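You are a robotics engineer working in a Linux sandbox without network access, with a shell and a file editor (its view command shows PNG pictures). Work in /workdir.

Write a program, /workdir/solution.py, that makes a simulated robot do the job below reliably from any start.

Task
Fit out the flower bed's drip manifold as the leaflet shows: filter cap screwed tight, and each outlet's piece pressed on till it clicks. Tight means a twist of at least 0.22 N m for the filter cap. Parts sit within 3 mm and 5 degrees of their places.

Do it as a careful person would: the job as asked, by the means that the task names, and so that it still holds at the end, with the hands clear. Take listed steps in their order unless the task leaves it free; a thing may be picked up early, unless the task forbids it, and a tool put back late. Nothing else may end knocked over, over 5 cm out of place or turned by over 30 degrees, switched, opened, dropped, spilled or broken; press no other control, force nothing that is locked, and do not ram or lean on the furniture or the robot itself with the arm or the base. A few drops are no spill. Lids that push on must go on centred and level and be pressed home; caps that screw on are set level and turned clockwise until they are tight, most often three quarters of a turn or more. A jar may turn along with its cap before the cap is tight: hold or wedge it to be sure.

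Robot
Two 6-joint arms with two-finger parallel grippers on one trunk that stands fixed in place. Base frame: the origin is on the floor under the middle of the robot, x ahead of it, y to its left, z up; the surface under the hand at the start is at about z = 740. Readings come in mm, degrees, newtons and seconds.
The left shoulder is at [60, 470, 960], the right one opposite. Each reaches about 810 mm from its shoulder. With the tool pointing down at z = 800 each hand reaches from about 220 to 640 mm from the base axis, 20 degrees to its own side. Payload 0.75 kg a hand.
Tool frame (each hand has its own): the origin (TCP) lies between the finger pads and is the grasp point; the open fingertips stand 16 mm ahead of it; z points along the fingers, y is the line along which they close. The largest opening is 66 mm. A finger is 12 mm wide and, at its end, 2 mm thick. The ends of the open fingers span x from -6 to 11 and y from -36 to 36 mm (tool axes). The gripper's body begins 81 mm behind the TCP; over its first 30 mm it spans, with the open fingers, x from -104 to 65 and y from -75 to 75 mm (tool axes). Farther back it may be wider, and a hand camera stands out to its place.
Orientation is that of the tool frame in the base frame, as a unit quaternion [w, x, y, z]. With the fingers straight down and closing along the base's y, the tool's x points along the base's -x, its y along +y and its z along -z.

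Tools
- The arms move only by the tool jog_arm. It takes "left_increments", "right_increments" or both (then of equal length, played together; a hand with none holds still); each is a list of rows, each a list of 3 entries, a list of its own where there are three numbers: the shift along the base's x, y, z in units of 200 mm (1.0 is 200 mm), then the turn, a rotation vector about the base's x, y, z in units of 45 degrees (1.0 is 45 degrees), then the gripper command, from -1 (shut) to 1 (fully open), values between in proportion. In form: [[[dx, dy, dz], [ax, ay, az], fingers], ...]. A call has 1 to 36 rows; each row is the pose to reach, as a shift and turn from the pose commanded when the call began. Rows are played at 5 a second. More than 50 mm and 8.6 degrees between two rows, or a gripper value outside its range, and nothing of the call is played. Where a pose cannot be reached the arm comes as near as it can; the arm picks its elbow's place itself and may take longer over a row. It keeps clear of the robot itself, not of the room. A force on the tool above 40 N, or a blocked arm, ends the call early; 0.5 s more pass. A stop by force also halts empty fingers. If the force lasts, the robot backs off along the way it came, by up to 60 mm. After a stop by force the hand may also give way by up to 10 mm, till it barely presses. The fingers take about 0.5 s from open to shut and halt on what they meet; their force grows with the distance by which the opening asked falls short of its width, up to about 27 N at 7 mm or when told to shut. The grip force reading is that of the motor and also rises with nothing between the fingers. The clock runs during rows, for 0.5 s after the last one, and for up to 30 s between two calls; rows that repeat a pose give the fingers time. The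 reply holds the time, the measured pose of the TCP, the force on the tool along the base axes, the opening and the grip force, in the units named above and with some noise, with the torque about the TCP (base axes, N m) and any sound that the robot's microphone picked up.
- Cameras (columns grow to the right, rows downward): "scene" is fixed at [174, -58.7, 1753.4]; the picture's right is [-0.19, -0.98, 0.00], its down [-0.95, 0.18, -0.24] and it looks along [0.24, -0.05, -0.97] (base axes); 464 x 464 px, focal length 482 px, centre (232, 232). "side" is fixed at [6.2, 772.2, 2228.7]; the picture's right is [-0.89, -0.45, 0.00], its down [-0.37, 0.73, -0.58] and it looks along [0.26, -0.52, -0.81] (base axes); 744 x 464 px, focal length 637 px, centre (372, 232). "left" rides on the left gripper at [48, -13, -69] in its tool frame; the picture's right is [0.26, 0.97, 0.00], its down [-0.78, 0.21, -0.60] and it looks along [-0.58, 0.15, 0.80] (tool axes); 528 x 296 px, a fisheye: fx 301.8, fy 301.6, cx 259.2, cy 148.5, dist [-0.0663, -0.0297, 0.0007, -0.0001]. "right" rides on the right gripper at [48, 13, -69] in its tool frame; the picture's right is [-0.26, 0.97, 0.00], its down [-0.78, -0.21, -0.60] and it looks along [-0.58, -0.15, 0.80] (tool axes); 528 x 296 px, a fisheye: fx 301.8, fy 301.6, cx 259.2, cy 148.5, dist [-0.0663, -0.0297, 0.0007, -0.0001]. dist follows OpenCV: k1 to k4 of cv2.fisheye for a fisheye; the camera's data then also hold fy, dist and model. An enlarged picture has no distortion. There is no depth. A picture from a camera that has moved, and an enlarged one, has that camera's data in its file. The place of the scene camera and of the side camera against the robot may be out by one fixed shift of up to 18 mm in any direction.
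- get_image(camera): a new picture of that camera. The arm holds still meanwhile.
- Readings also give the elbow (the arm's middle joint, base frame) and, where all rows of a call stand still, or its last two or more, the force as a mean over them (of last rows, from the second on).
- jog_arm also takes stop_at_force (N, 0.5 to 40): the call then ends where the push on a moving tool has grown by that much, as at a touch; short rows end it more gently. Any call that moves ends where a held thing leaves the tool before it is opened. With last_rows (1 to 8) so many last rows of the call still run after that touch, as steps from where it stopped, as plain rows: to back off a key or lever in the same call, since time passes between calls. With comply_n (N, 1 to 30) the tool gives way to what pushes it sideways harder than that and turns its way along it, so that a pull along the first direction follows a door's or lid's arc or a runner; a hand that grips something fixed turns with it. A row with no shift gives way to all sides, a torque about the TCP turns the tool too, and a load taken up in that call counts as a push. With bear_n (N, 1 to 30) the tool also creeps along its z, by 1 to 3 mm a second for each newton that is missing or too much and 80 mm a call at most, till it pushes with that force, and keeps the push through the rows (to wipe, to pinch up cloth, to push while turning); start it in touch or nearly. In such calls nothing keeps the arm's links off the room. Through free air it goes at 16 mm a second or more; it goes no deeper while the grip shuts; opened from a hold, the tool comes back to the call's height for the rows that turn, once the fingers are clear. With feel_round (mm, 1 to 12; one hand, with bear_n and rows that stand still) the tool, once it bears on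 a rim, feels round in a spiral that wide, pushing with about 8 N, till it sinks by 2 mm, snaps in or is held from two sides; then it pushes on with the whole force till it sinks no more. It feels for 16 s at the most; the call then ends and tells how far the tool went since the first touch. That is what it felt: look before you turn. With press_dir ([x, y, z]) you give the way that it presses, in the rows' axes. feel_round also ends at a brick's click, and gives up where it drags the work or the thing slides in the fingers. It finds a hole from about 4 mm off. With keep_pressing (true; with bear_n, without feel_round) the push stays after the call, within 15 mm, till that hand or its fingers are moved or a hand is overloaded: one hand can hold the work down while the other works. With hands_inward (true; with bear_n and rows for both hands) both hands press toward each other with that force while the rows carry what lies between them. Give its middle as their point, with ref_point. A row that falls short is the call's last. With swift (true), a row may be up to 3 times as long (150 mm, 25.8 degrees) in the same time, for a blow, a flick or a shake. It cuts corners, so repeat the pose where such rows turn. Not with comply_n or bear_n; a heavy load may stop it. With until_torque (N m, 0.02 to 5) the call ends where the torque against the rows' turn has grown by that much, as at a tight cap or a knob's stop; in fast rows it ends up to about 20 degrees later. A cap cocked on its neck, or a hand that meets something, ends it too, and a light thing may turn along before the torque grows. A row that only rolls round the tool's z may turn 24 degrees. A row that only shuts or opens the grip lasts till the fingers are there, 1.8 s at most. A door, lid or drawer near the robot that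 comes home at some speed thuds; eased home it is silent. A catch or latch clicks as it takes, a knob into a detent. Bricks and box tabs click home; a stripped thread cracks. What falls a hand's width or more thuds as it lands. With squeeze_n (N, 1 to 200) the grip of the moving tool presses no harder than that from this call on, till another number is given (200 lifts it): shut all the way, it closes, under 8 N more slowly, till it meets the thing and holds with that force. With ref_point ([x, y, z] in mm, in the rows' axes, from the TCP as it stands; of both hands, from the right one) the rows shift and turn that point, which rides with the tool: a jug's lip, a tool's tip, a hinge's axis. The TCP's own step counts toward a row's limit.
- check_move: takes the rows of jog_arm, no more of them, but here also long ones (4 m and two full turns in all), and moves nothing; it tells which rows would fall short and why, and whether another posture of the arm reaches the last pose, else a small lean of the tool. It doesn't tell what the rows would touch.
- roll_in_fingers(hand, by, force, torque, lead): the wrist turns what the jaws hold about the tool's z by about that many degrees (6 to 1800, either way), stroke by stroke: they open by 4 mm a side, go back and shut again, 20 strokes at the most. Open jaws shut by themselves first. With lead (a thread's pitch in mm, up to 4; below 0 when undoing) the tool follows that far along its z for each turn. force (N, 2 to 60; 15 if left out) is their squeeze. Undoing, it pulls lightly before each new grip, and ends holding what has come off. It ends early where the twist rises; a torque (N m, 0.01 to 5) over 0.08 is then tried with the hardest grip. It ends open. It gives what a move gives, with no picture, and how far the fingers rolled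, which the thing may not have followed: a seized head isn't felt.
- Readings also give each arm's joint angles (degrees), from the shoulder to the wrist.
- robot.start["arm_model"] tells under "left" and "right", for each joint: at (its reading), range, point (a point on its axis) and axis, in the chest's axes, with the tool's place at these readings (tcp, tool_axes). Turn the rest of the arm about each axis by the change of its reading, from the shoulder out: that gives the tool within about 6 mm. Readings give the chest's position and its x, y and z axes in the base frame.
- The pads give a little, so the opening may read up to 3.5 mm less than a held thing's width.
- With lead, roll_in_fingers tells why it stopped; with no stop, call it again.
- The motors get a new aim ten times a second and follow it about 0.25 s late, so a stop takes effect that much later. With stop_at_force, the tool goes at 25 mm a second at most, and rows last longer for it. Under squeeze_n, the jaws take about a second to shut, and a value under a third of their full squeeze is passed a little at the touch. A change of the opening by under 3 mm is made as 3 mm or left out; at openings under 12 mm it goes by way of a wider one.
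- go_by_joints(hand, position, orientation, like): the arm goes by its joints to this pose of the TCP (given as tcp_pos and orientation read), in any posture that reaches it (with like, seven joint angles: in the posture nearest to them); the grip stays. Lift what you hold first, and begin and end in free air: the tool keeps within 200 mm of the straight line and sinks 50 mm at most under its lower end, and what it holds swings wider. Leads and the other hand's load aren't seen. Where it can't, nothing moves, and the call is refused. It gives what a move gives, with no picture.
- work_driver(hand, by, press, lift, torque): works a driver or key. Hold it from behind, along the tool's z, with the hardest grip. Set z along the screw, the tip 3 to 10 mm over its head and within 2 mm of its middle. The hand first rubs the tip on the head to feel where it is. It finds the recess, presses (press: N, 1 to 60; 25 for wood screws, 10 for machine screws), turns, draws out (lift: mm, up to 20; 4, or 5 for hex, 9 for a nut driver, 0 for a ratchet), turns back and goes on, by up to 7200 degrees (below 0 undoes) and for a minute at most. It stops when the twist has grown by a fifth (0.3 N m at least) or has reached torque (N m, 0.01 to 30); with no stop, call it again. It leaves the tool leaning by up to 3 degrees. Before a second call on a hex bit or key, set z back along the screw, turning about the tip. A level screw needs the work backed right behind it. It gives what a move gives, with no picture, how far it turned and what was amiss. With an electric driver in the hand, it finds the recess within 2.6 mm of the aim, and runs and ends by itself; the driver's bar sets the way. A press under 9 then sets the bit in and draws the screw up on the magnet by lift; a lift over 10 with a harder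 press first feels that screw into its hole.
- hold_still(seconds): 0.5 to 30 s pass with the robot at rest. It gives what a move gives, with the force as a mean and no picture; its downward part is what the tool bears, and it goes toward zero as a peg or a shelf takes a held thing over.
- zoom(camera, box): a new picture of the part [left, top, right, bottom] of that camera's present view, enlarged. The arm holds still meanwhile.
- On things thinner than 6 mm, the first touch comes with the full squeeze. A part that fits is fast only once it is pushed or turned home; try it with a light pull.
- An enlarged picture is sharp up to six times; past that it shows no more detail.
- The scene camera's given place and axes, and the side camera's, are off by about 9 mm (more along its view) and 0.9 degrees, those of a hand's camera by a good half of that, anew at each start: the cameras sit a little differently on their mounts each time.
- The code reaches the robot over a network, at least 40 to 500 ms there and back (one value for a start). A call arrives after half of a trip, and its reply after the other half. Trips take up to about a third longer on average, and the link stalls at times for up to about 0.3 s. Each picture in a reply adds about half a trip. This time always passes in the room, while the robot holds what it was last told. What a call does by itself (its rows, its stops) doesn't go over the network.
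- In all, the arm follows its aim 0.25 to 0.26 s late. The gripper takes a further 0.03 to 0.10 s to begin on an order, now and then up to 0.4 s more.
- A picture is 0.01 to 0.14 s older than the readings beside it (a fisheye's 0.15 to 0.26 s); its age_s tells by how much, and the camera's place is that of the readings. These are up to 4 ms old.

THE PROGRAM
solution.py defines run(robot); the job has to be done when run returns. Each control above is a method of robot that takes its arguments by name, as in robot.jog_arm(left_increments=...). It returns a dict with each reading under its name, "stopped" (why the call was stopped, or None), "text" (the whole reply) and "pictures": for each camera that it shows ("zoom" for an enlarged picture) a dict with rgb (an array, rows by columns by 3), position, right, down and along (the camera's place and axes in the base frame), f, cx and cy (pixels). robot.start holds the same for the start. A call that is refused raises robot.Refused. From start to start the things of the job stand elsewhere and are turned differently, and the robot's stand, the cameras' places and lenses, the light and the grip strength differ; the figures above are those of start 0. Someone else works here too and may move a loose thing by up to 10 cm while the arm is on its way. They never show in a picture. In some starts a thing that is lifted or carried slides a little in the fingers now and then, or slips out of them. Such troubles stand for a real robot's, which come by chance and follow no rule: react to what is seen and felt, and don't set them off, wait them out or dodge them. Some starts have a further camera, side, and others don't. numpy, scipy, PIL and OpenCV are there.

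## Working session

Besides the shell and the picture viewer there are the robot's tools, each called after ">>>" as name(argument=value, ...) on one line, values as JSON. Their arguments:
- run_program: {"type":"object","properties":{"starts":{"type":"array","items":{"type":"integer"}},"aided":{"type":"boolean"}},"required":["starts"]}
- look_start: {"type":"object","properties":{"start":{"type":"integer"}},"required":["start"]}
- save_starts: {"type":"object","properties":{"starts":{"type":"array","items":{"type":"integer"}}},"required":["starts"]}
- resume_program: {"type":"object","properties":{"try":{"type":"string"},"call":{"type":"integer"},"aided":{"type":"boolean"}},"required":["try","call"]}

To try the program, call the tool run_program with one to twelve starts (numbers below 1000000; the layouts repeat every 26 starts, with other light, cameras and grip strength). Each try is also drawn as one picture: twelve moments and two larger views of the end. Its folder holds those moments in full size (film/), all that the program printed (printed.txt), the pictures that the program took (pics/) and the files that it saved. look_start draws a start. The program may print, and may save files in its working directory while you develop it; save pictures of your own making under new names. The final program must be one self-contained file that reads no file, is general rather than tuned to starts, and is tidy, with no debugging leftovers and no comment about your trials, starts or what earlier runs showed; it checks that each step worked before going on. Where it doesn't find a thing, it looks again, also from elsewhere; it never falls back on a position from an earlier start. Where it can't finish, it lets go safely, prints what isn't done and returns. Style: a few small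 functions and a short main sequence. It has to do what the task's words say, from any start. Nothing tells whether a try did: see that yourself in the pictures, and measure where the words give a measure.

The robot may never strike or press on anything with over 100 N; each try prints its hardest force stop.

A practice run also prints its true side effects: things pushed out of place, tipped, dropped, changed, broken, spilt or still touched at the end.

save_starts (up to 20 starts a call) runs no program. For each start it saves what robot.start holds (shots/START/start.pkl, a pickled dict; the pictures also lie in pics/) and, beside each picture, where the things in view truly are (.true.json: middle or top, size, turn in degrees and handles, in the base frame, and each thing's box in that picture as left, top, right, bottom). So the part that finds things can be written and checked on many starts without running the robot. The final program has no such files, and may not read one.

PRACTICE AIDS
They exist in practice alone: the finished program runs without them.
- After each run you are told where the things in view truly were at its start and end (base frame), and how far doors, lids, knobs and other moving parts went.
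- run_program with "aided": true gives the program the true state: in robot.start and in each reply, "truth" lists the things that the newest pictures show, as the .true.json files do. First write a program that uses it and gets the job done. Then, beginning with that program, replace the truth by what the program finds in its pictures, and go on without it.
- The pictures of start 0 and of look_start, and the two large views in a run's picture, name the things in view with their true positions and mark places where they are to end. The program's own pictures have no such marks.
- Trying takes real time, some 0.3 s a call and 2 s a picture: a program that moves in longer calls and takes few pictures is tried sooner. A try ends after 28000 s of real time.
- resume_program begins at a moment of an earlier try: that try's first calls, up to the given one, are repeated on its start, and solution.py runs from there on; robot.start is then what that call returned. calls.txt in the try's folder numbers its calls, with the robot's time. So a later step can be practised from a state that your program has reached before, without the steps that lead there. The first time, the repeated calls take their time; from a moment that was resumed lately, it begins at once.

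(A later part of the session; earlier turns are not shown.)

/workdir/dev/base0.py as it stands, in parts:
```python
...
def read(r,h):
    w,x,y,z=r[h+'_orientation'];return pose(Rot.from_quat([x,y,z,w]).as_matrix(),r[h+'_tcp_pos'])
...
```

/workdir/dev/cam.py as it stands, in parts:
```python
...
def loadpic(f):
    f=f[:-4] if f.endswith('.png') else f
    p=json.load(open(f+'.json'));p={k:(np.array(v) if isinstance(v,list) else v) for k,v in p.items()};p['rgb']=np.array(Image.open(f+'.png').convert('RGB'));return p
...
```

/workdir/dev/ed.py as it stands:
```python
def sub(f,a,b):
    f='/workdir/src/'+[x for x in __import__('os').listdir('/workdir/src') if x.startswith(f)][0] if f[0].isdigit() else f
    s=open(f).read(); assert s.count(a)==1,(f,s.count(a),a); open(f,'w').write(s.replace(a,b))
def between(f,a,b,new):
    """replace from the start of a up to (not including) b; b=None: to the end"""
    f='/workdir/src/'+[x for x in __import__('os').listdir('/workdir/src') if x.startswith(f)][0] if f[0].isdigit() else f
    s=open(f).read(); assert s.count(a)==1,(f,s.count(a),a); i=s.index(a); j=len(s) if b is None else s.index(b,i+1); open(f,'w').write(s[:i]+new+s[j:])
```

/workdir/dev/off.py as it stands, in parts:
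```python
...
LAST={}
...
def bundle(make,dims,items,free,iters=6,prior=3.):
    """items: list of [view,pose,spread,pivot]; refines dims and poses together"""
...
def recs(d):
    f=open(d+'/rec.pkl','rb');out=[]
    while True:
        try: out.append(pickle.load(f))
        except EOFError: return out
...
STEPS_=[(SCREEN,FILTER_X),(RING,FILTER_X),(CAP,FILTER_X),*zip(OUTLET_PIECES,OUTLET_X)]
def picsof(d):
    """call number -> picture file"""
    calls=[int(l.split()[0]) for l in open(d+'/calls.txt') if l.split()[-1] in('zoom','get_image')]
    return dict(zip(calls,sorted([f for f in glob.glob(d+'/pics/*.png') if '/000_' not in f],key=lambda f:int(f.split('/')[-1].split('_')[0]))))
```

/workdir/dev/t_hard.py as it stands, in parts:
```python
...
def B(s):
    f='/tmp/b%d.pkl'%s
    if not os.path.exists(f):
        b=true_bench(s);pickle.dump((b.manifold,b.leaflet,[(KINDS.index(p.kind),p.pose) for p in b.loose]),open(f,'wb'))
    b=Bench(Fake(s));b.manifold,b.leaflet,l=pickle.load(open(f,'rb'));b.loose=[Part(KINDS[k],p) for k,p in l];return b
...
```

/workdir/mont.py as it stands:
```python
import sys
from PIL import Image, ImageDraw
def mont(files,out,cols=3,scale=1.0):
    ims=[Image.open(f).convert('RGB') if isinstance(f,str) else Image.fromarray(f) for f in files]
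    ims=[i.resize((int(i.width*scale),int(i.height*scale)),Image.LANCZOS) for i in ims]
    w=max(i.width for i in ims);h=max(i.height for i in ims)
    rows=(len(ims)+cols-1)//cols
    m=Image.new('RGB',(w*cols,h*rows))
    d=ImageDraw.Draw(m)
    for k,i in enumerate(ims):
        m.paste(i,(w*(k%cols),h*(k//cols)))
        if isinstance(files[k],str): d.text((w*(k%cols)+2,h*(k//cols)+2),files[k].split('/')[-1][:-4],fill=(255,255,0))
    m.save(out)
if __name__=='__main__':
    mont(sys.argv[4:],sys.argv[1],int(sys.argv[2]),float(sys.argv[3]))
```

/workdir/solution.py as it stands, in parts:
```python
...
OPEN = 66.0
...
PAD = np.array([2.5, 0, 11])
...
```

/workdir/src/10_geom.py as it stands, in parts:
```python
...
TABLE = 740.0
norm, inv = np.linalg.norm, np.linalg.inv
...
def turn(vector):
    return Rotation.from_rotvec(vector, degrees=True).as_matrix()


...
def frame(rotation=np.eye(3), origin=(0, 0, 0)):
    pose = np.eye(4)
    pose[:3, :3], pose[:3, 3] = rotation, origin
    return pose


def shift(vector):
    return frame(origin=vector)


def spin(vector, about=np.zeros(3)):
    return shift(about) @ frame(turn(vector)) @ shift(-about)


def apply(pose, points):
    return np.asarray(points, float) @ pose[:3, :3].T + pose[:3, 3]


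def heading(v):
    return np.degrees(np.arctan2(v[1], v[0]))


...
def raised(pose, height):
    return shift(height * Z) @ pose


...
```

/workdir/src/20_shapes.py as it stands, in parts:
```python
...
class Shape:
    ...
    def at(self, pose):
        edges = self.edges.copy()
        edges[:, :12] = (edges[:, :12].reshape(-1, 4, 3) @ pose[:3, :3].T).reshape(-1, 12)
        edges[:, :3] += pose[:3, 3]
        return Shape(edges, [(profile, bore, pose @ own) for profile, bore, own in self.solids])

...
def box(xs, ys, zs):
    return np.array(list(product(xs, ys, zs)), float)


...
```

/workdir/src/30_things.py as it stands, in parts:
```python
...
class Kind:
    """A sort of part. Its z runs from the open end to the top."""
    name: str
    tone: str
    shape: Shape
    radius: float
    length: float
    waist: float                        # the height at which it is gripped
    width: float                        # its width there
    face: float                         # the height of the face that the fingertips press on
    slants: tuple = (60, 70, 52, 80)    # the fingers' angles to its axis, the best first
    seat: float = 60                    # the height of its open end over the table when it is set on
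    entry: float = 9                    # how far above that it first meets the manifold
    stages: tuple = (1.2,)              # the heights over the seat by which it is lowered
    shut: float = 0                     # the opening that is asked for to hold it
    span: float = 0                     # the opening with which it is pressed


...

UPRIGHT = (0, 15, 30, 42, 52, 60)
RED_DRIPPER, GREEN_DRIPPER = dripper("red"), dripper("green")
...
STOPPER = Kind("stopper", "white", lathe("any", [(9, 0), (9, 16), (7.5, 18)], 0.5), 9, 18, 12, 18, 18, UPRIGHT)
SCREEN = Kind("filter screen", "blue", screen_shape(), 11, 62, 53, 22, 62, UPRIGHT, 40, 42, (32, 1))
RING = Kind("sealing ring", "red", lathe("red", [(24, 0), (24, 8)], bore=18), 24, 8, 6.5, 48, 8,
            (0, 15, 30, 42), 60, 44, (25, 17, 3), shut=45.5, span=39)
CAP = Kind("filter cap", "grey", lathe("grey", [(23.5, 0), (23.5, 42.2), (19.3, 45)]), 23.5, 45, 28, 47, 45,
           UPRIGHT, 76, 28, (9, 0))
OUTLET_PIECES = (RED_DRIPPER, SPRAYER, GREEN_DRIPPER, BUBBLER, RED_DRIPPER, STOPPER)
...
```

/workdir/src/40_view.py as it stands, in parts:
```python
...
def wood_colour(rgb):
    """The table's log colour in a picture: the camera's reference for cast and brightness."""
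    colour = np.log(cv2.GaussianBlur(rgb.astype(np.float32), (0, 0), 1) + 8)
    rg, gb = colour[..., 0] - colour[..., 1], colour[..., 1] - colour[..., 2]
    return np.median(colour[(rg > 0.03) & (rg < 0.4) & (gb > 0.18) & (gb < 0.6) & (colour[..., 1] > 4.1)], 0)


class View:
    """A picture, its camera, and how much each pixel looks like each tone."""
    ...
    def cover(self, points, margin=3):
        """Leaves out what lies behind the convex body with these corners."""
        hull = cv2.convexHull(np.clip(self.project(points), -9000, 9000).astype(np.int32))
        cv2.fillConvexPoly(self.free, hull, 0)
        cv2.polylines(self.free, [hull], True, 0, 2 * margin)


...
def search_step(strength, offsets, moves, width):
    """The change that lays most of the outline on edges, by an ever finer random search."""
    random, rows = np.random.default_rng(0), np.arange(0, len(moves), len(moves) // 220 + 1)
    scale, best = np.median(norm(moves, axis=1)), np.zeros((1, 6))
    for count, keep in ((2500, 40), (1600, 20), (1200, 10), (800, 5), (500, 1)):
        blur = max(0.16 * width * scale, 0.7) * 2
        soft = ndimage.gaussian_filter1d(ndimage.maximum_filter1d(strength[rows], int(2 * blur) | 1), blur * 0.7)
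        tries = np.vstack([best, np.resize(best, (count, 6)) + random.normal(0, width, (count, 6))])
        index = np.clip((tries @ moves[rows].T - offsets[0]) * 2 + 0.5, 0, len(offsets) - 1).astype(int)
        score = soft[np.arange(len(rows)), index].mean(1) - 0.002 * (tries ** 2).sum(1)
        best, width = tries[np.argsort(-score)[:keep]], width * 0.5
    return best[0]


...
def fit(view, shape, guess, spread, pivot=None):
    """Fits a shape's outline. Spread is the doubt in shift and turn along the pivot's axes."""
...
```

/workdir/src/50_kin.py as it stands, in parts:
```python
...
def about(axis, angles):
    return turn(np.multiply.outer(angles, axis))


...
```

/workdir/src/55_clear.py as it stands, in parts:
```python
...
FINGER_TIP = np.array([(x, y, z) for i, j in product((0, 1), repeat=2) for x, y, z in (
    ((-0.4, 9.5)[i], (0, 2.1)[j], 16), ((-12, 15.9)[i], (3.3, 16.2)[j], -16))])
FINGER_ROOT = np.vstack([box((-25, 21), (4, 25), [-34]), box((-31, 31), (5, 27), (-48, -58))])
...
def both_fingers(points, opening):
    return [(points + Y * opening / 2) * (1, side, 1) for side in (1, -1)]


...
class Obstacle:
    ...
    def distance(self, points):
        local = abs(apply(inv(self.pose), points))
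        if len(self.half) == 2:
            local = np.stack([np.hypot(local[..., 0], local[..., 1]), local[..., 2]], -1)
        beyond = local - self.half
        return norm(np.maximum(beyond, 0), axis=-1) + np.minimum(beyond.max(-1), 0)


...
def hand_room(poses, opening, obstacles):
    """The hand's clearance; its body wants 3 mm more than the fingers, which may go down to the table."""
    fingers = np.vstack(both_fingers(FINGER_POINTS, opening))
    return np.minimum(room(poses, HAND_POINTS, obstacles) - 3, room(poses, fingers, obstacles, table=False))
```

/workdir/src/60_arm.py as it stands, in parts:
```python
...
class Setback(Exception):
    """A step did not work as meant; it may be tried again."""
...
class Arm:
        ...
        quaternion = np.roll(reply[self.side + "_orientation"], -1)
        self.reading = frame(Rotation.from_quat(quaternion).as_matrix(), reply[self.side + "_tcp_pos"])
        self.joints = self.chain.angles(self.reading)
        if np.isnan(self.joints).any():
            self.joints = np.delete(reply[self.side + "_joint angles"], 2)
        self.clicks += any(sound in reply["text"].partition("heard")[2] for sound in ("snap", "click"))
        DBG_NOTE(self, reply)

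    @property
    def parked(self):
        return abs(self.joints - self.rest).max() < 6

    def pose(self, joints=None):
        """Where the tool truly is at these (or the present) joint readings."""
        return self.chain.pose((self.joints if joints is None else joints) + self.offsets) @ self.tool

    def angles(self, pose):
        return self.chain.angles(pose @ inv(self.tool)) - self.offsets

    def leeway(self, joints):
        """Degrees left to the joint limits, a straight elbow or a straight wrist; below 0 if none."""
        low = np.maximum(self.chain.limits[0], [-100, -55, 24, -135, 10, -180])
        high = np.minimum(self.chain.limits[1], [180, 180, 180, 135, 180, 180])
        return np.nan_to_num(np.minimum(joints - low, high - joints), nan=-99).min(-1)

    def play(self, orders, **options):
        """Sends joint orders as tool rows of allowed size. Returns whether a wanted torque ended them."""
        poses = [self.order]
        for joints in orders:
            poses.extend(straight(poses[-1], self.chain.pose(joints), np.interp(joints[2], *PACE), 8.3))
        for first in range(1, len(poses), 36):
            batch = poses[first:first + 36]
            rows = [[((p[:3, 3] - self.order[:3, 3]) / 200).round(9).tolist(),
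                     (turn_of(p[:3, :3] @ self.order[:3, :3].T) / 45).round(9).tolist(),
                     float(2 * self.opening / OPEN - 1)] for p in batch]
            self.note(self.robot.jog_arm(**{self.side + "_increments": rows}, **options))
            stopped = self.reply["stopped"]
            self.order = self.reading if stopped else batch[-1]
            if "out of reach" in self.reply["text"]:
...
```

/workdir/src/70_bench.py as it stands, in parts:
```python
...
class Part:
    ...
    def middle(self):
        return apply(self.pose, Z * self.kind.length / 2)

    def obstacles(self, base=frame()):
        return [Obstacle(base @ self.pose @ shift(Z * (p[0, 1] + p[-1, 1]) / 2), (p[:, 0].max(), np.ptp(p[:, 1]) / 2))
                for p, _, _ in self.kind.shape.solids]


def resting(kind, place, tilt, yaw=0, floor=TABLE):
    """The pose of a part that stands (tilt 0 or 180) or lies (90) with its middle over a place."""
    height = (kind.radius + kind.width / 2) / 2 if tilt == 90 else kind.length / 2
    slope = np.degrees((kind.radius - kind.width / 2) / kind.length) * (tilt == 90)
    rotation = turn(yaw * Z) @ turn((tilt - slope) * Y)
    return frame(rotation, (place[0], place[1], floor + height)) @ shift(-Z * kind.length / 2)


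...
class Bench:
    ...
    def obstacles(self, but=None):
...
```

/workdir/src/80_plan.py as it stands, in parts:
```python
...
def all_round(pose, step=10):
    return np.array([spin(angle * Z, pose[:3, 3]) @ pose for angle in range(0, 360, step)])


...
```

View /workdir/v/a.png

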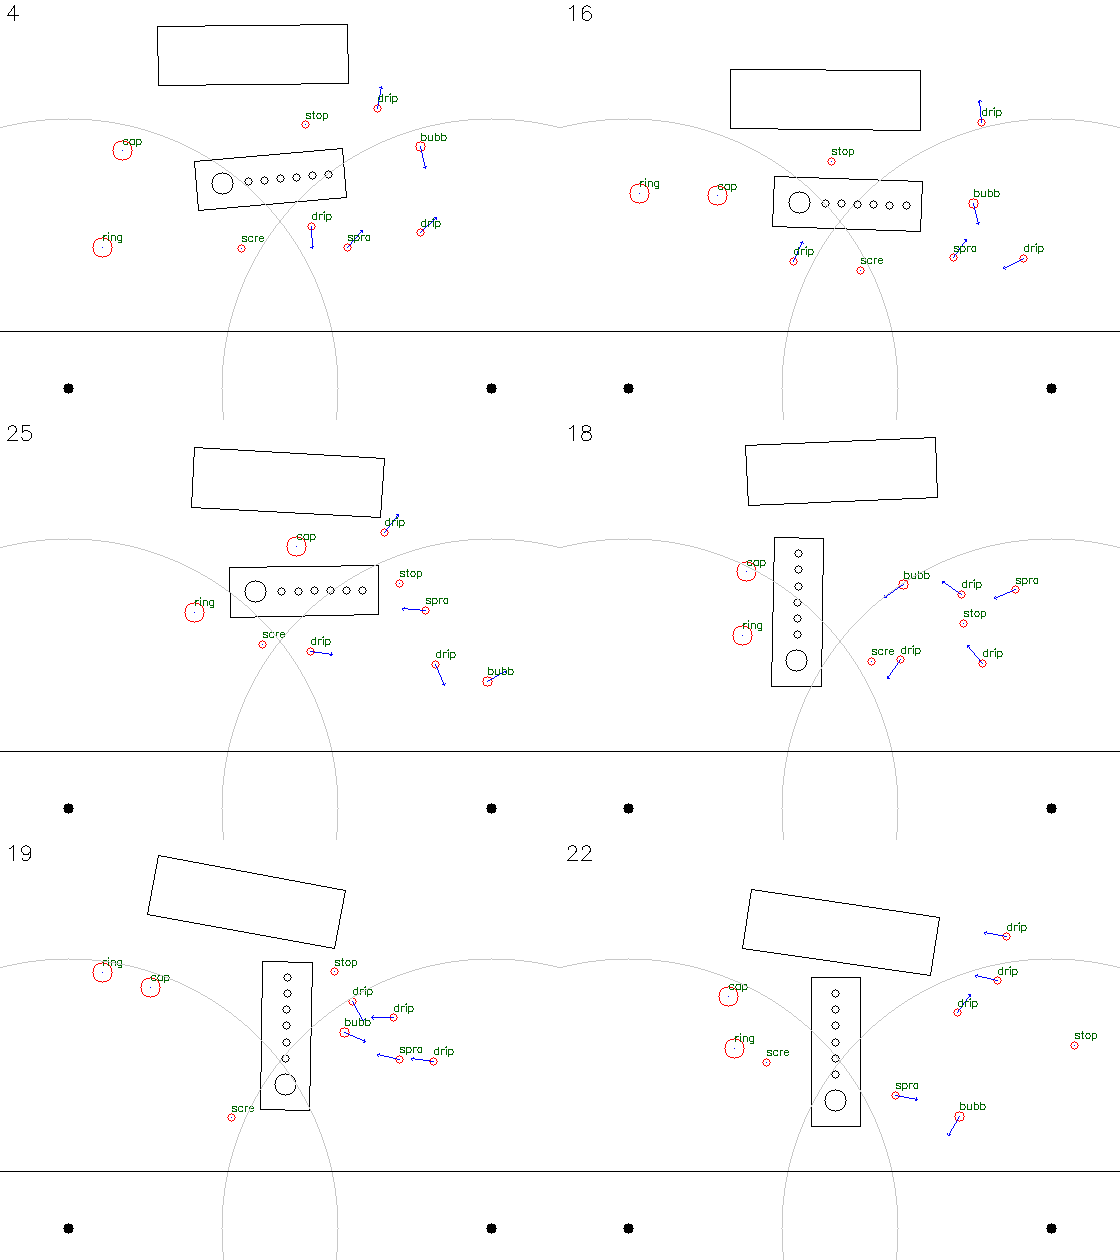

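```bash
cd /workdir && cat > /tmp/a.py <<'E'
__name__='x';exec(open('/workdir/dev/t_hard.py').read())
for s,i in ((18,6),(18,7),(18,8),(19,7),(19,8),(22,7),(22,8)):
    b=B(s);kind,x=STEPS_[i];b.loose=[];b.fitted=[Part(k,shift((x_,0,68 if k is CAP else k.seat))) for k,x_ in STEPS_[:i]];ob=b.obstacles();seat=b.manifold@shift((x,0,60))
    for pad,up in ((PAD,0),(np.array([4.5,0,13]),2)):
      out=[]
      for slant in (30,36,42,47,52,60,70,80):
        hold=frame(turn((slant-180)*Y),pad)@shift(-(kind.waist+up)*Z);poses=all_round(seat,2)@inv(hold);best=(-9,)
        for arm in b.arms:
            lw=np.minimum(arm.leeway(arm.angles(poses)),arm.leeway(arm.angles(raised(poses,21))));cl=hand_room(poses,2*kind.radius+2,ob);sc=np.minimum(lw/3,cl);k=sc.argmax()
            best=max(best,(sc[k],'%d:%s %.0f/%.1f'%(slant,arm.side[0],lw[k],cl[k])))
        out.append(best[1] if best[0]>-3 else '-')
      print(s,kind.name[:7],up,' | '.join(out))
for s,kind in ((4,STOPPER),(16,STOPPER),(25,CAP)):
  for nfit in (0,STEPS_.index([st for st in STEPS_ if st[0] is kind][0])):
    b=B(s);p=[p for p in b.loose if p.kind is kind][0];b.fitted=[Part(k,shift((x_,0,68 if k is CAP else k.seat))) for k,x_ in STEPS_[:nfit]];ob=b.obstacles(p)
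    for pad,up in ((PAD,0),(np.array([4.5,0,13]),2 if kind is STOPPER else 10)):
      out=[]
      for slant in (30,36,42,47,52,60,70,80):
        hold=frame(turn((slant-180)*Y),pad)@shift(-(kind.waist+up)*Z);poses=all_round(p.pose,2)@inv(hold);best=(-9,)
        for arm in b.arms:
            lw=np.minimum(arm.leeway(arm.angles(poses)),arm.leeway(arm.angles(raised(poses,40))));cl=hand_room(poses,2*kind.radius+12,ob);sc=np.minimum(lw/2,cl);k=sc.argmax()
            best=max(best,(sc[k],'%d:%s %.0f/%.1f'%(slant,arm.side[0],lw[k],cl[k])))
        out.append(best[1] if best[0]>-3 else '-')
      print(s,kind.name[:7],nfit,up,' | '.join(out))
E
python3 /tmp/a.py
```

```text
18 bubbler 0 30:l 26/8.5 | 36:l 18/6.3 | 42:l 18/6.2 | 47:l 18/6.1 | 52:l 17/6.2 | 60:l 17/5.7 | 70:l 15/5.1 | 80:l 13/4.1
18 bubbler 2 30:l 27/11.3 | 36:l 24/8.1 | 42:l 20/7.1 | 47:l 20/6.9 | 52:l 20/6.8 | 60:l 19/6.4 | 70:l 17/5.3 | 80:l 13/4.5
18 red dri 0 30:l 15/5.4 | 36:l 8/1.5 | 42:l 5/1.7 | 47:l 5/2.1 | 52:l 7/2.2 | 60:l 8/2.7 | 70:l 8/2.7 | 80:l 6/2.5
18 red dri 2 30:l 17/5.5 | 36:l 18/5.8 | 42:l 9/2.7 | 47:l 9/3.3 | 52:l 11/3.3 | 60:l 11/3.6 | 70:l 10/3.7 | 80:l 8/2.6
18 stopper 0 30:l 9/2.9 | 36:l 12/4.1 | 42:l 12/3.4 | 47:l 9/2.9 | 52:l 10/3.1 | 60:l 10/3.1 | 70:l 8/3.0 | 80:l 6/1.9
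18 stopper 2 30:l 12/4.3 | 36:l 14/4.4 | 42:l 13/4.0 | 47:l 10/3.4 | 52:l 11/3.6 | 60:l 10/3.9 | 70:l 10/3.1 | 80:l 7/2.5
19 red dri 0 30:r 1/-0.0 | 36:r 3/0.6 | 42:r 3/1.3 | 47:r 4/1.2 | 52:r 5/1.2 | 60:r 6/1.7 | 70:r 5/2.1 | 80:r 4/1.8
19 red dri 2 30:r 1/0.2 | 36:r 6/2.6 | 42:r 4/1.4 | 47:r 6/1.6 | 52:r 7/2.0 | 60:r 8/2.8 | 70:r 7/3.1 | 80:r 6/1.8
19 stopper 0 - | 36:r -4/-1.4 | 42:r 3/1.0 | 47:r 4/1.0 | 52:r 4/2.4 | 60:r 7/2.1 | 70:r 5/2.0 | 80:r 2/1.9
19 stopper 2 - | 36:r 3/1.1 | 42:r 4/1.0 | 47:r 5/1.8 | 52:r 6/2.4 | 60:r 8/2.5 | 70:r 6/2.6 | 80:r 4/1.9
22 red dri 0 30:l 7/2.6 | 36:l 7/1.5 | 42:l 6/1.7 | 47:l 7/2.1 | 52:l 7/2.7 | 60:l 8/3.3 | 70:l 9/3.4 | 80:l 8/2.5
22 red dri 2 30:l 9/3.8 | 36:l 12/3.9 | 42:l 9/2.7 | 47:l 10/3.3 | 52:l 11/4.0 | 60:l 11/4.3 | 70:l 12/3.7 | 80:l 9/3.4
22 stopper 0 30:l 6/1.0 | 36:l 7/2.0 | 42:l 8/3.1 | 47:l 9/3.5 | 52:l 10/3.4 | 60:l 10/3.5 | 70:l 9/3.0 | 80:l 6/2.8
22 stopper 2 30:l 6/2.0 | 36:l 11/2.9 | 42:l 9/3.0 | 47:l 10/3.4 | 52:l 11/3.6 | 60:l 12/3.9 | 70:l 10/3.6 | 80:l 8/2.5
4 stopper 0 0 - | 36:r -2/0.4 | 42:r 3/1.4 | 47:r 5/-0.6 | 52:r -5/-2.9 | - | - | -
4 stopper 0 2 - | 36:r -2/3.0 | 42:r 3/2.6 | 47:r 5/1.7 | 52:r -4/-1.9 | - | - | -
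4 stopper 8 0 - | 36:r -2/0.3 | 42:r -2/-0.7 | 47:r 1/-0.6 | 52:r -5/-2.9 | - | - | -
4 stopper 8 2 - | 36:r -2/-0.7 | 42:r 3/0.9 | 47:r 2/1.1 | 52:r -4/-1.9 | - | - | -
16 stopper 0 0 30:l 4/2.9 | 36:l 5/2.7 | 42:r 3/1.9 | 47:r -1/0.2 | 52:r -3/-1.8 | 60:r -5/-2.7 | - | -
16 stopper 0 2 30:l 5/4.8 | 36:l 8/4.2 | 42:r 5/2.6 | 47:r 6/1.3 | 52:r -1/-0.1 | 60:l -3/-1.4 | - | -
16 stopper 8 0 30:l 5/-1.2 | 36:r 3/-0.7 | 42:r -6/-2.0 | 47:r 5/-0.9 | 52:r -5/-0.1 | 60:r -5/-2.7 | - | -
16 stopper 8 2 30:l 5/-1.5 | 36:r 4/0.6 | 42:r 7/-1.1 | 47:r 5/-3.0 | 52:r -4/0.1 | 60:r -4/-2.3 | - | -
25 filter  0 0 - | 36:r -5/-0.8 | 42:r 1/0.2 | 47:r 2/2.0 | 52:r 3/1.3 | - | - | -
25 filter  0 10 - | 36:r -4/3.6 | 42:r 4/3.7 | 47:r 5/3.0 | 52:r 5/4.6 | 60:r 5/2.2 | - | -
25 filter  2 0 - | 36:r -5/-0.8 | 42:r 1/0.2 | 47:r 2/2.0 | 52:r 3/1.3 | - | - | -
25 filter  2 10 - | 36:r -4/3.6 | 42:r 4/3.7 | 47:r 5/3.0 | 52:r 5/4.6 | 60:r 5/2.2 | - | -
```

```bash
cd /workdir && cat > src/80_plan.py <<'E'


# ---------------------------------------------------------------- choosing grasps
LOOK_HEIGHT = 40
PINCHES = ((1, PAD, 0), (0.7, np.array([4.5, 0, 13]), 2))    # liking, point of the pads, height over the waist


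@dataclass
class Plan:
    """Which arm goes to what tool pose at what opening, and where it lays a part down that it cannot fit."""
    merit: float
    arm: Arm = None
    pose: np.ndarray = None
    opening: float = OPEN
    stopover: np.ndarray = None


def best(plans):
    return max([Plan(0), *plans], key=lambda plan: plan.merit)


def all_round(pose, step):
    return np.array([spin(angle * Z, pose[:3, 3]) @ pose for angle in range(0, 360, step)])


def merit(arm, poses, opening, obstacles, heights=(0, LOOK_HEIGHT)):
    """How well each tool pose suits, 1 at best; below 0 if it is blocked or out of reach at one of the heights."""
    ease = np.tanh(np.min([arm.leeway(arm.angles(raised(poses, height))) for height in heights], 0) / 16)
    clear = np.full(len(poses), -1.0)
    if (ease > 0).any():
        clear[ease > 0] = np.tanh(hand_room(poses[ease > 0], min(opening, OPEN), obstacles) / 7)
    return np.where(clear > 0, ease * clear, clear)


def off_floor(poses, floor):
    """Tool poses, raised if need be so that the fingertips stay clear of what a part rests on."""
    poses = poses.copy()
    lowest = (poses[..., 2, :3] @ box((-1, 10), [0], [16]).T).min(-1)
    poses[..., 2, 3] = np.maximum(poses[..., 2, 3], floor + 1.5 - lowest)
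    return poses


def seat_choice(arm, load, seat, obstacles):
    """The best way to have a held part on its seat."""
    kind = load.kind
    poses = all_round(raised(seat, kind.stages[-1]), 3) @ inv(load.pose)
    scores = merit(arm, poses, 2 * kind.radius + 1, obstacles, (0, kind.entry - kind.stages[-1] + 12))
    return Plan(scores.max(), arm, raised(poses[scores.argmax()], -kind.stages[-1]))


def fitting_holds(arms, kind, seat, obstacles):
    """Each arm and hold (the part's pose in the tool's frame) with which the part can be fitted, and how well."""
    holds = []
    for arm, slant, (liking, pad, up) in product(arms, kind.slants, PINCHES):
        hold = frame(turn((slant - 180) * Y), pad) @ shift(-(kind.waist + up) * Z)
        liking *= 1 - abs(slant - kind.slants[0]) / 110
        holds.append((liking * seat_choice(arm, Part(kind, hold), seat, obstacles).merit, arm, hold))
    top = max(hold[0] for hold in holds)
    if top <= 0:
        raise Setback("no arm reaches the seat of the " + kind.name)
    return [hold for hold in holds if hold[0] > top / 4]


def direct_plan(part, holds, obstacles):
    """The best way to take the part as it lies and fit it."""
    poses = [part.pose] + [part.reversed] * (part.kind is SCREEN)
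    poses, plans = all_round(part.pose, 6) if part.stands else np.array(poses), []
    for (score, arm, hold), spare in product(sorted(holds, key=lambda hold: -hold[0]), (24, 12)):
        if score > best(plans).merit:
            picks = off_floor(poses @ inv(hold), part.floor)
            scores = score * (0.8 + spare / 120) * merit(arm, picks, part.kind.width + spare, obstacles)
            plans.append(Plan(scores.max(), arm, picks[scores.argmax()], part.kind.width + spare))
    return best(plans)


def any_grasps(arms, part, obstacles):
    """The best ways to lift the part at all, from each side and at each tilt."""
    kind, grasps = part.kind, []
    for side, tilts in product(range(0, 360, 30), ((0, 12, -12), (22, 30, 36, 42, 47, 52), (-22, -30, -36, -42))):
        likings, picks, opening = [], [], 0
        for yaw, tilt, (liking, pad, up) in product(range(side - 15, side + 15, 5), tilts, PINCHES):
            point = apply(part.pose, (kind.waist + up) * Z) if part.pose[2, 2] > 0.7 else part.middle
            rotation = turn((heading(part.pose[:3, 2]) + yaw) * Z) @ turn((180 - tilt) * Y)
            skew, across = (0, 1) if part.stands else abs(turn(yaw * Z)[1, :2])
            width = kind.length * skew + 2 * kind.radius * across
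            if width < OPEN - 11:
                likings.append(liking * (1 - 0.4 * skew - 0.9 * skew * across) * (1 - abs(tilt) / 150))
                picks.append(frame(rotation, point - rotation @ pad))
                opening = max(opening, width + 14)
        for arm in arms if picks else []:
            picks = off_floor(np.array(picks), part.floor)
            scores = likings * merit(arm, picks, opening, obstacles)
            grasps.append(Plan(scores.max(), arm, picks[scores.argmax()], opening))
    return sorted(grasps, key=lambda grasp: -grasp.merit)


def free_poses(kind, tilt, obstacles):
    """Poses of a part at free places on the table, twelve turns at each."""
    spots = box(range(270, 640, 45), range(-495, 496, 45), [TABLE + 10])
    spots = spots[np.min([obstacle.distance(spots) for obstacle in obstacles], 0) > 55]
    return np.array([resting(kind, spot, tilt, yaw) for spot in spots for yaw in range(0, 360, 30)])


def stopover_plan(part, grasps, holds, obstacles):
    """The best way to lay the part where an arm can then take it and fit it."""
    kind, tilt = part.kind, 0 if part.pose[2, 2] > 0.7 else 90
    poses = free_poses(kind, tilt, obstacles)
    onward = np.zeros(len(poses))
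    for score, arm, hold in sorted(holds, key=lambda hold: -hold[0]):
        todo = (onward < 0.8 * score) & ((poses @ inv(hold))[:, 2, 2] < -0.6)
        if todo.any():
            onward[todo] = np.maximum(onward[todo], score * merit(arm, poses[todo] @ inv(hold), kind.width + 24, obstacles))
    onward = onward.reshape(-1, 12)
    onward = ndimage.uniform_filter1d(onward, 3, mode="wrap") if tilt else np.repeat(onward.max(1), 12)
    onward = onward.ravel() * (1 - norm(poses[:, :3, 3] - part.middle, axis=1) / 2000)
    good, plans = np.flatnonzero(onward > onward.max() / 3), []
    for grasp in grasps:
        good = good[grasp.merit * onward[good] > 1.1 * best(plans).merit]
        if not len(good):
            break
        stops = poses[good] @ inv(part.facing(grasp.pose)) @ grasp.pose
        scores = grasp.merit * onward[good] * merit(grasp.arm, stops, grasp.opening, obstacles)
        plans.append(Plan(scores.max(), grasp.arm, grasp.pose, grasp.opening, stops[scores.argmax()]))
    return best(plans)


def choose_plan(bench, part, seat):
    obstacles = bench.obstacles(but=part)
    holds = fitting_holds(bench.arms, part.kind, bench.manifold @ seat.pose, obstacles)
    plan = direct_plan(part, holds, obstacles)
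    if plan.merit < 0.45 * max(hold[0] for hold in holds):
        other = stopover_plan(part, any_grasps(bench.arms, part, obstacles), holds, obstacles)
        plan = other if 0.55 * other.merit > plan.merit else plan
    if plan.merit <= 0:
        raise Setback("no arm can take the " + part.kind.name)
    return plan
E
python3 - <<'E'
exec(open('/workdir/dev/ed.py').read())
sub('70','''    def obstacles(self, base=frame()):''','''    @property
    def stands(self):
        return abs(self.pose[2, 2]) > 0.7

    @property
    def floor(self):
        return self.middle[2] - (self.kind.length / 2 if self.stands else self.kind.width / 2)

    @property
    def reversed(self):
        return self.pose @ spin(180 * X, Z * self.kind.length / 2)

    @property
    def hull(self):
        rim = about(Z, np.arange(0, 360, 30)) @ X * self.kind.radius
        return apply(self.pose, np.vstack([rim, rim + Z * self.kind.length]))

    def facing(self, tool):
        """The same pose; if the part stands, turned about its own axis to lie in line with the tool."""
        y = self.pose[:3, :3].T @ tool[:3, 1]
        return self.pose @ spin((heading(y) - 90) * Z * self.stands)

    def obstacles(self, base=frame()):''')
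sub('60','''        return np.nan_to_num(np.minimum(joints - low, high - joints), nan=-99).min(-1)''','''        return np.nan_to_num(np.minimum(joints - low, high - joints) * (1, 2.5, 1, 1, 1, 1), nan=-99).min(-1)''')
sub('60','high = np.minimum(self.chain.limits[1], [180','high = np.minimum(self.chain.limits[1] - 0.5, [180')
sub('30','UPRIGHT = (0, 15, 30, 42, 52, 60)','UPRIGHT = (0, 15, 28, 36, 44, 52, 60)')
sub('30','slants: tuple = (60, 70, 52, 80)    #','slants: tuple = (60, 70, 52, 80)    #')
sub('30','(0, 15, 30, 42), 60, 44, (25, 17, 3), shut=45.5, span=39)','UPRIGHT[:5], 60, 44, (26, 22.5), shut=41, span=39)')
sub('30','''23.5, 45, 28, 47, 45,
           UPRIGHT, 76, 28, (9, 0))''','''23.5, 45, 35, 47, 45,
           UPRIGHT, 68, 36, (17, 8.5))''')
sub('30','span=10','span=12')
sub('40','scale, best = np.median(norm(moves, axis=1)), np.zeros((1, 6))','scale, kept = np.median(norm(moves, axis=1)), np.zeros((1, 6))')
sub('40','np.vstack([best, np.resize(best, (count, 6))','np.vstack([kept, np.resize(kept, (count, 6))')
sub('40','best, width = tries','kept, width = tries')
sub('40','return best[0]','return kept[0]')
E
cat > dev/t_plan.py <<'E'
__name__='x';exec(open('/workdir/dev/t_hard.py').read())
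for s in map(int,sys.argv[1:]):
    b=B(s);out=[];t0=time.time()
    for kind,x in STEPS_:
        ps=[p for p in b.loose if p.kind is kind]
        if not ps: out.append('?');continue
        p=ps[0];seat=Part(kind,shift((x,0,kind.seat)));txt=''
        for k in range(3):
            try: pl=choose_plan(b,p,seat)
            except Setback as e: txt+='FAIL '+str(e);break
            hold=inv(pl.pose)@p.pose
            if pl.stopover is None: txt+='%s%d:%.2f'%(pl.arm.side[0],round(np.degrees(np.arccos(np.clip(-hold[2,2],-1,1)))),pl.merit);break
            txt+='[%s%d%s %.2f]'%(pl.arm.side[0],round(np.degrees(np.arccos(np.clip(-pl.pose[2,2],-1,1)))),' sk%.1f'%abs(hold[1,2]) if abs(hold[1,2])>.05 else '',pl.merit);p.pose=pl.stopover@hold
        out.append(txt.replace('0.','.'));b.loose.remove(p);b.fitted.append(seat)
    print(s,' '.join(out),'%.0fs'%(time.time()-t0),flush=True)
E
export OMP_NUM_THREADS=1 OPENBLAS_NUM_THREADS=1; (python3 dev/t_plan.py $(seq 0 2 25) > /tmp/p0 2>&1 & python3 dev/t_plan.py $(seq 1 2 25) > /tmp/p1 2>&1; wait); sort -n /tmp/p0 /tmp/p1
```

```text
0 l15:.50 l15:.64 l15:.69 [r22 sk1.0 .31]r60:.75 [r12 .64]r60:.78 r80:.62 r60:.90 r70:.67 r0:.65 7s
1 l0:.74 l0:.78 l0:.93 r60:.72 r60:.72 r60:.70 [r0 .81]r60:.87 r60:.69 r28:.46 5s
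2 l0:.72 l0:.78 l0:.94 r60:.63 r60:.56 [l30 sk1.0 .29]l60:.76 l70:.69 r60:.58 l15:.53 6s
3 l0:.75 l0:.74 l15:.81 r70:.36 r60:.74 r80:.46 l52:.55 r60:.78 r0:.65 5s
4 l0:.64 l15:.67 l15:.82 r60:.71 r60:.75 r60:.69 [r0 .79]r60:.89 [r42 .40]r60:.78 [r42 .01]r15:.56 7s
5 l0:.75 l0:.74 l0:.95 [l12 sk.2 .23]l60:.79 [r36 sk1.0 .19]l60:.78 r70:.67 r60:.84 r60:.75 r15:.53 7s
6 l52:.23 [l12 .38]r28:.52 l52:.39 [r0 .74]r60:.77 r60:.65 r70:.55 [r12 .69]r60:.88 [r12 .61]r60:.76 r28:.45 9s
7 r28:.43 [l12 .53]r0:.79 [l0 .84]r0:.95 r60:.78 [r12 .62]r60:.78 r60:.69 r60:.82 [r0 .71]r60:.79 r15:.49 11s
8 r44:.28 [l0 .60]r15:.68 [l22 .56]r15:.81 [r0 .62]r60:.77 [r30 .49]r60:.77 r60:.76 r60:.89 [r12 .54]r52:.71 r28:.43 13s
9 l15:.55 l15:.68 l15:.81 r70:.61 r70:.60 r70:.64 r60:.85 [r0 .73]r60:.78 r0:.57 5s
10 l28:.44 l28:.56 l28:.70 r60:.59 r60:.71 r70:.70 r60:.60 r60:.79 r0:.62 4s
11 l0:.66 l0:.74 l0:.85 r70:.61 r60:.71 l70:.40 [r0 .83]r60:.90 [r12 .64]r60:.78 r0:.64 7s
12 l44:.31 l44:.42 l44:.47 r60:.61 [r0 .68]r60:.79 [r36 sk1.0 .19]r60:.77 r60:.77 [r0 .74]r60:.79 r15:.55 9s
13 l0:.75 l0:.78 l0:.91 [r22 .47]l60:.75 [r0 .62]l60:.78 [l36 .20]l60:.79 l60:.76 [r47 sk.3 .15]l60:.75 r44:.31 8s
14 l0:.70 l0:.76 l0:.88 r60:.78 r80:.60 [r0 .68]r60:.79 r60:.84 r60:.62 r36:.39 7s
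15 l28:.43 l15:.67 l28:.68 r60:.77 [r12 sk1.0 .36]r60:.76 r60:.69 r60:.75 r70:.36 r44:.27 5s
16 l0:.58 l0:.73 l0:.86 [r12 .59]r60:.77 r60:.78 [l0 .57]l70:.63 [r0 .85]r60:.90 r60:.75 FAIL no arm can take the stopper 10s
17 r15:.51 l44:.36 r15:.77 r60:.78 r80:.59 r60:.66 r60:.56 [r12 .41]l70:.70 [r0 .53]l0:.64 6s
18 l15:.44 l0:.79 l15:.82 r60:.75 r60:.63 [r0 .50]l60:.73 [r12 sk1.0 .22]l70:.63 [r0 .21]l60:.33 [r0 .30]l36:.36 8s
19 l15:.55 l15:.68 l15:.81 [r12 .63]r60:.78 r60:.78 r60:.77 r70:.54 r70:.24 r52:.09 6s
20 l15:.55 l15:.64 l15:.81 r60:.71 r70:.65 r60:.70 r60:.90 r60:.79 r15:.56 5s
21 [l22 .55]r0:.76 [l0 .69]r0:.79 [l0 .80]r0:.95 r60:.78 r52:.65 [r36 sk.3 .14]r60:.78 r52:.56 [r0 .57]r60:.60 r28:.41 10s
22 l0:.74 l0:.78 l0:.89 r70:.66 r80:.62 [r0 .69]r60:.78 [r0 .62]r60:.76 [r30 sk1.0 .14]r60:.35 r52:.20 8s
23 l0:.75 l0:.78 l0:.94 [r0 .59]l60:.79 r70:.39 r70:.64 r60:.49 r80:.39 r28:.48 5s
24 l0:.74 l15:.60 l0:.93 [r30 .52]r60:.79 r60:.69 r70:.66 [r22 .59]r60:.80 r60:.54 r44:.33 7s
25 l28:.43 l28:.57 r44:.11 [r36 sk1.0 .25]r60:.75 r70:.69 r70:.64 r60:.89 [r12 .66]r60:.79 r0:.61 6s
```

```bash
cd /workdir; cat > /tmp/a.py <<'E'
exec(open('/workdir/dev/off.py').read())
np.set_printoptions(precision=2,suppress=True,linewidth=200)
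d='runs/016_start10';P=picsof(d);R=recs(d)
import re
m=[l for l in open(d+'/log.txt') if 'mount left' in l][-1];mt=np.array(re.search(r'\[(.*)\]',m)[1].split(),float);print(m)
wood=wood_colour(loadpic(d+'/pics/000_left.png')['rgb'])
for c,w in ((77,42.3),(89,41.1),(102,39.3)):
    tool=[x[3] for n,k,x in R if n=='note' and k==c-1][0];p=loadpic(P[c]);v=View(p,wood);v.pose=inv(tool)@v.pose;v.pose[:3,3]=mt
    for f in both_fingers(FINGER_TIP,w)+both_fingers(np.vstack([FINGER_TIP[1::2],FINGER_ROOT]),w): v.cover(f)
    sl=np.degrees(np.arccos(-tool[2,2]));hold=frame(turn((sl-180)*Y),PAD)@shift(-8.5*Z)
    mk=lambda D:RING.shape.at(shift(4*Z)@np.diag([D['x']/24,D['y']/24,D['z']/4,1])@shift(-4*Z))
    D=dict(x=24.,y=w/2,z=4.5);f=fit(v,mk(D),hold,(2,1,2,2,3,0));print(f.share,LAST['change'])
    bundle(mk,D,[[v,f.pose,(1,1,.5,1,1,0),f.pose]],['x','y','z'])
E
python3 /tmp/a.py
```

```text
#15 37s mount left 0.90 [ 38.5  -18.5  -66.95]

0.6262672580245533 [ 1.12  0.06 -0.75  1.51 -1.52 -0.  ]
{'x': 24.3, 'y': 21.32, 'z': 3.62} [0.95]
0.6047404070677277 [ 0.89 -0.1   0.27  1.57 -1.49  0.  ]
{'x': 24.27, 'y': 20.76, 'z': 3.62} [0.95]
0.6103305068838532 [ 1.74 -0.06 -1.32  1.58 -1.6   0.  ]
{'x': 24.26, 'y': 19.82, 'z': 3.61} [0.95]
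```

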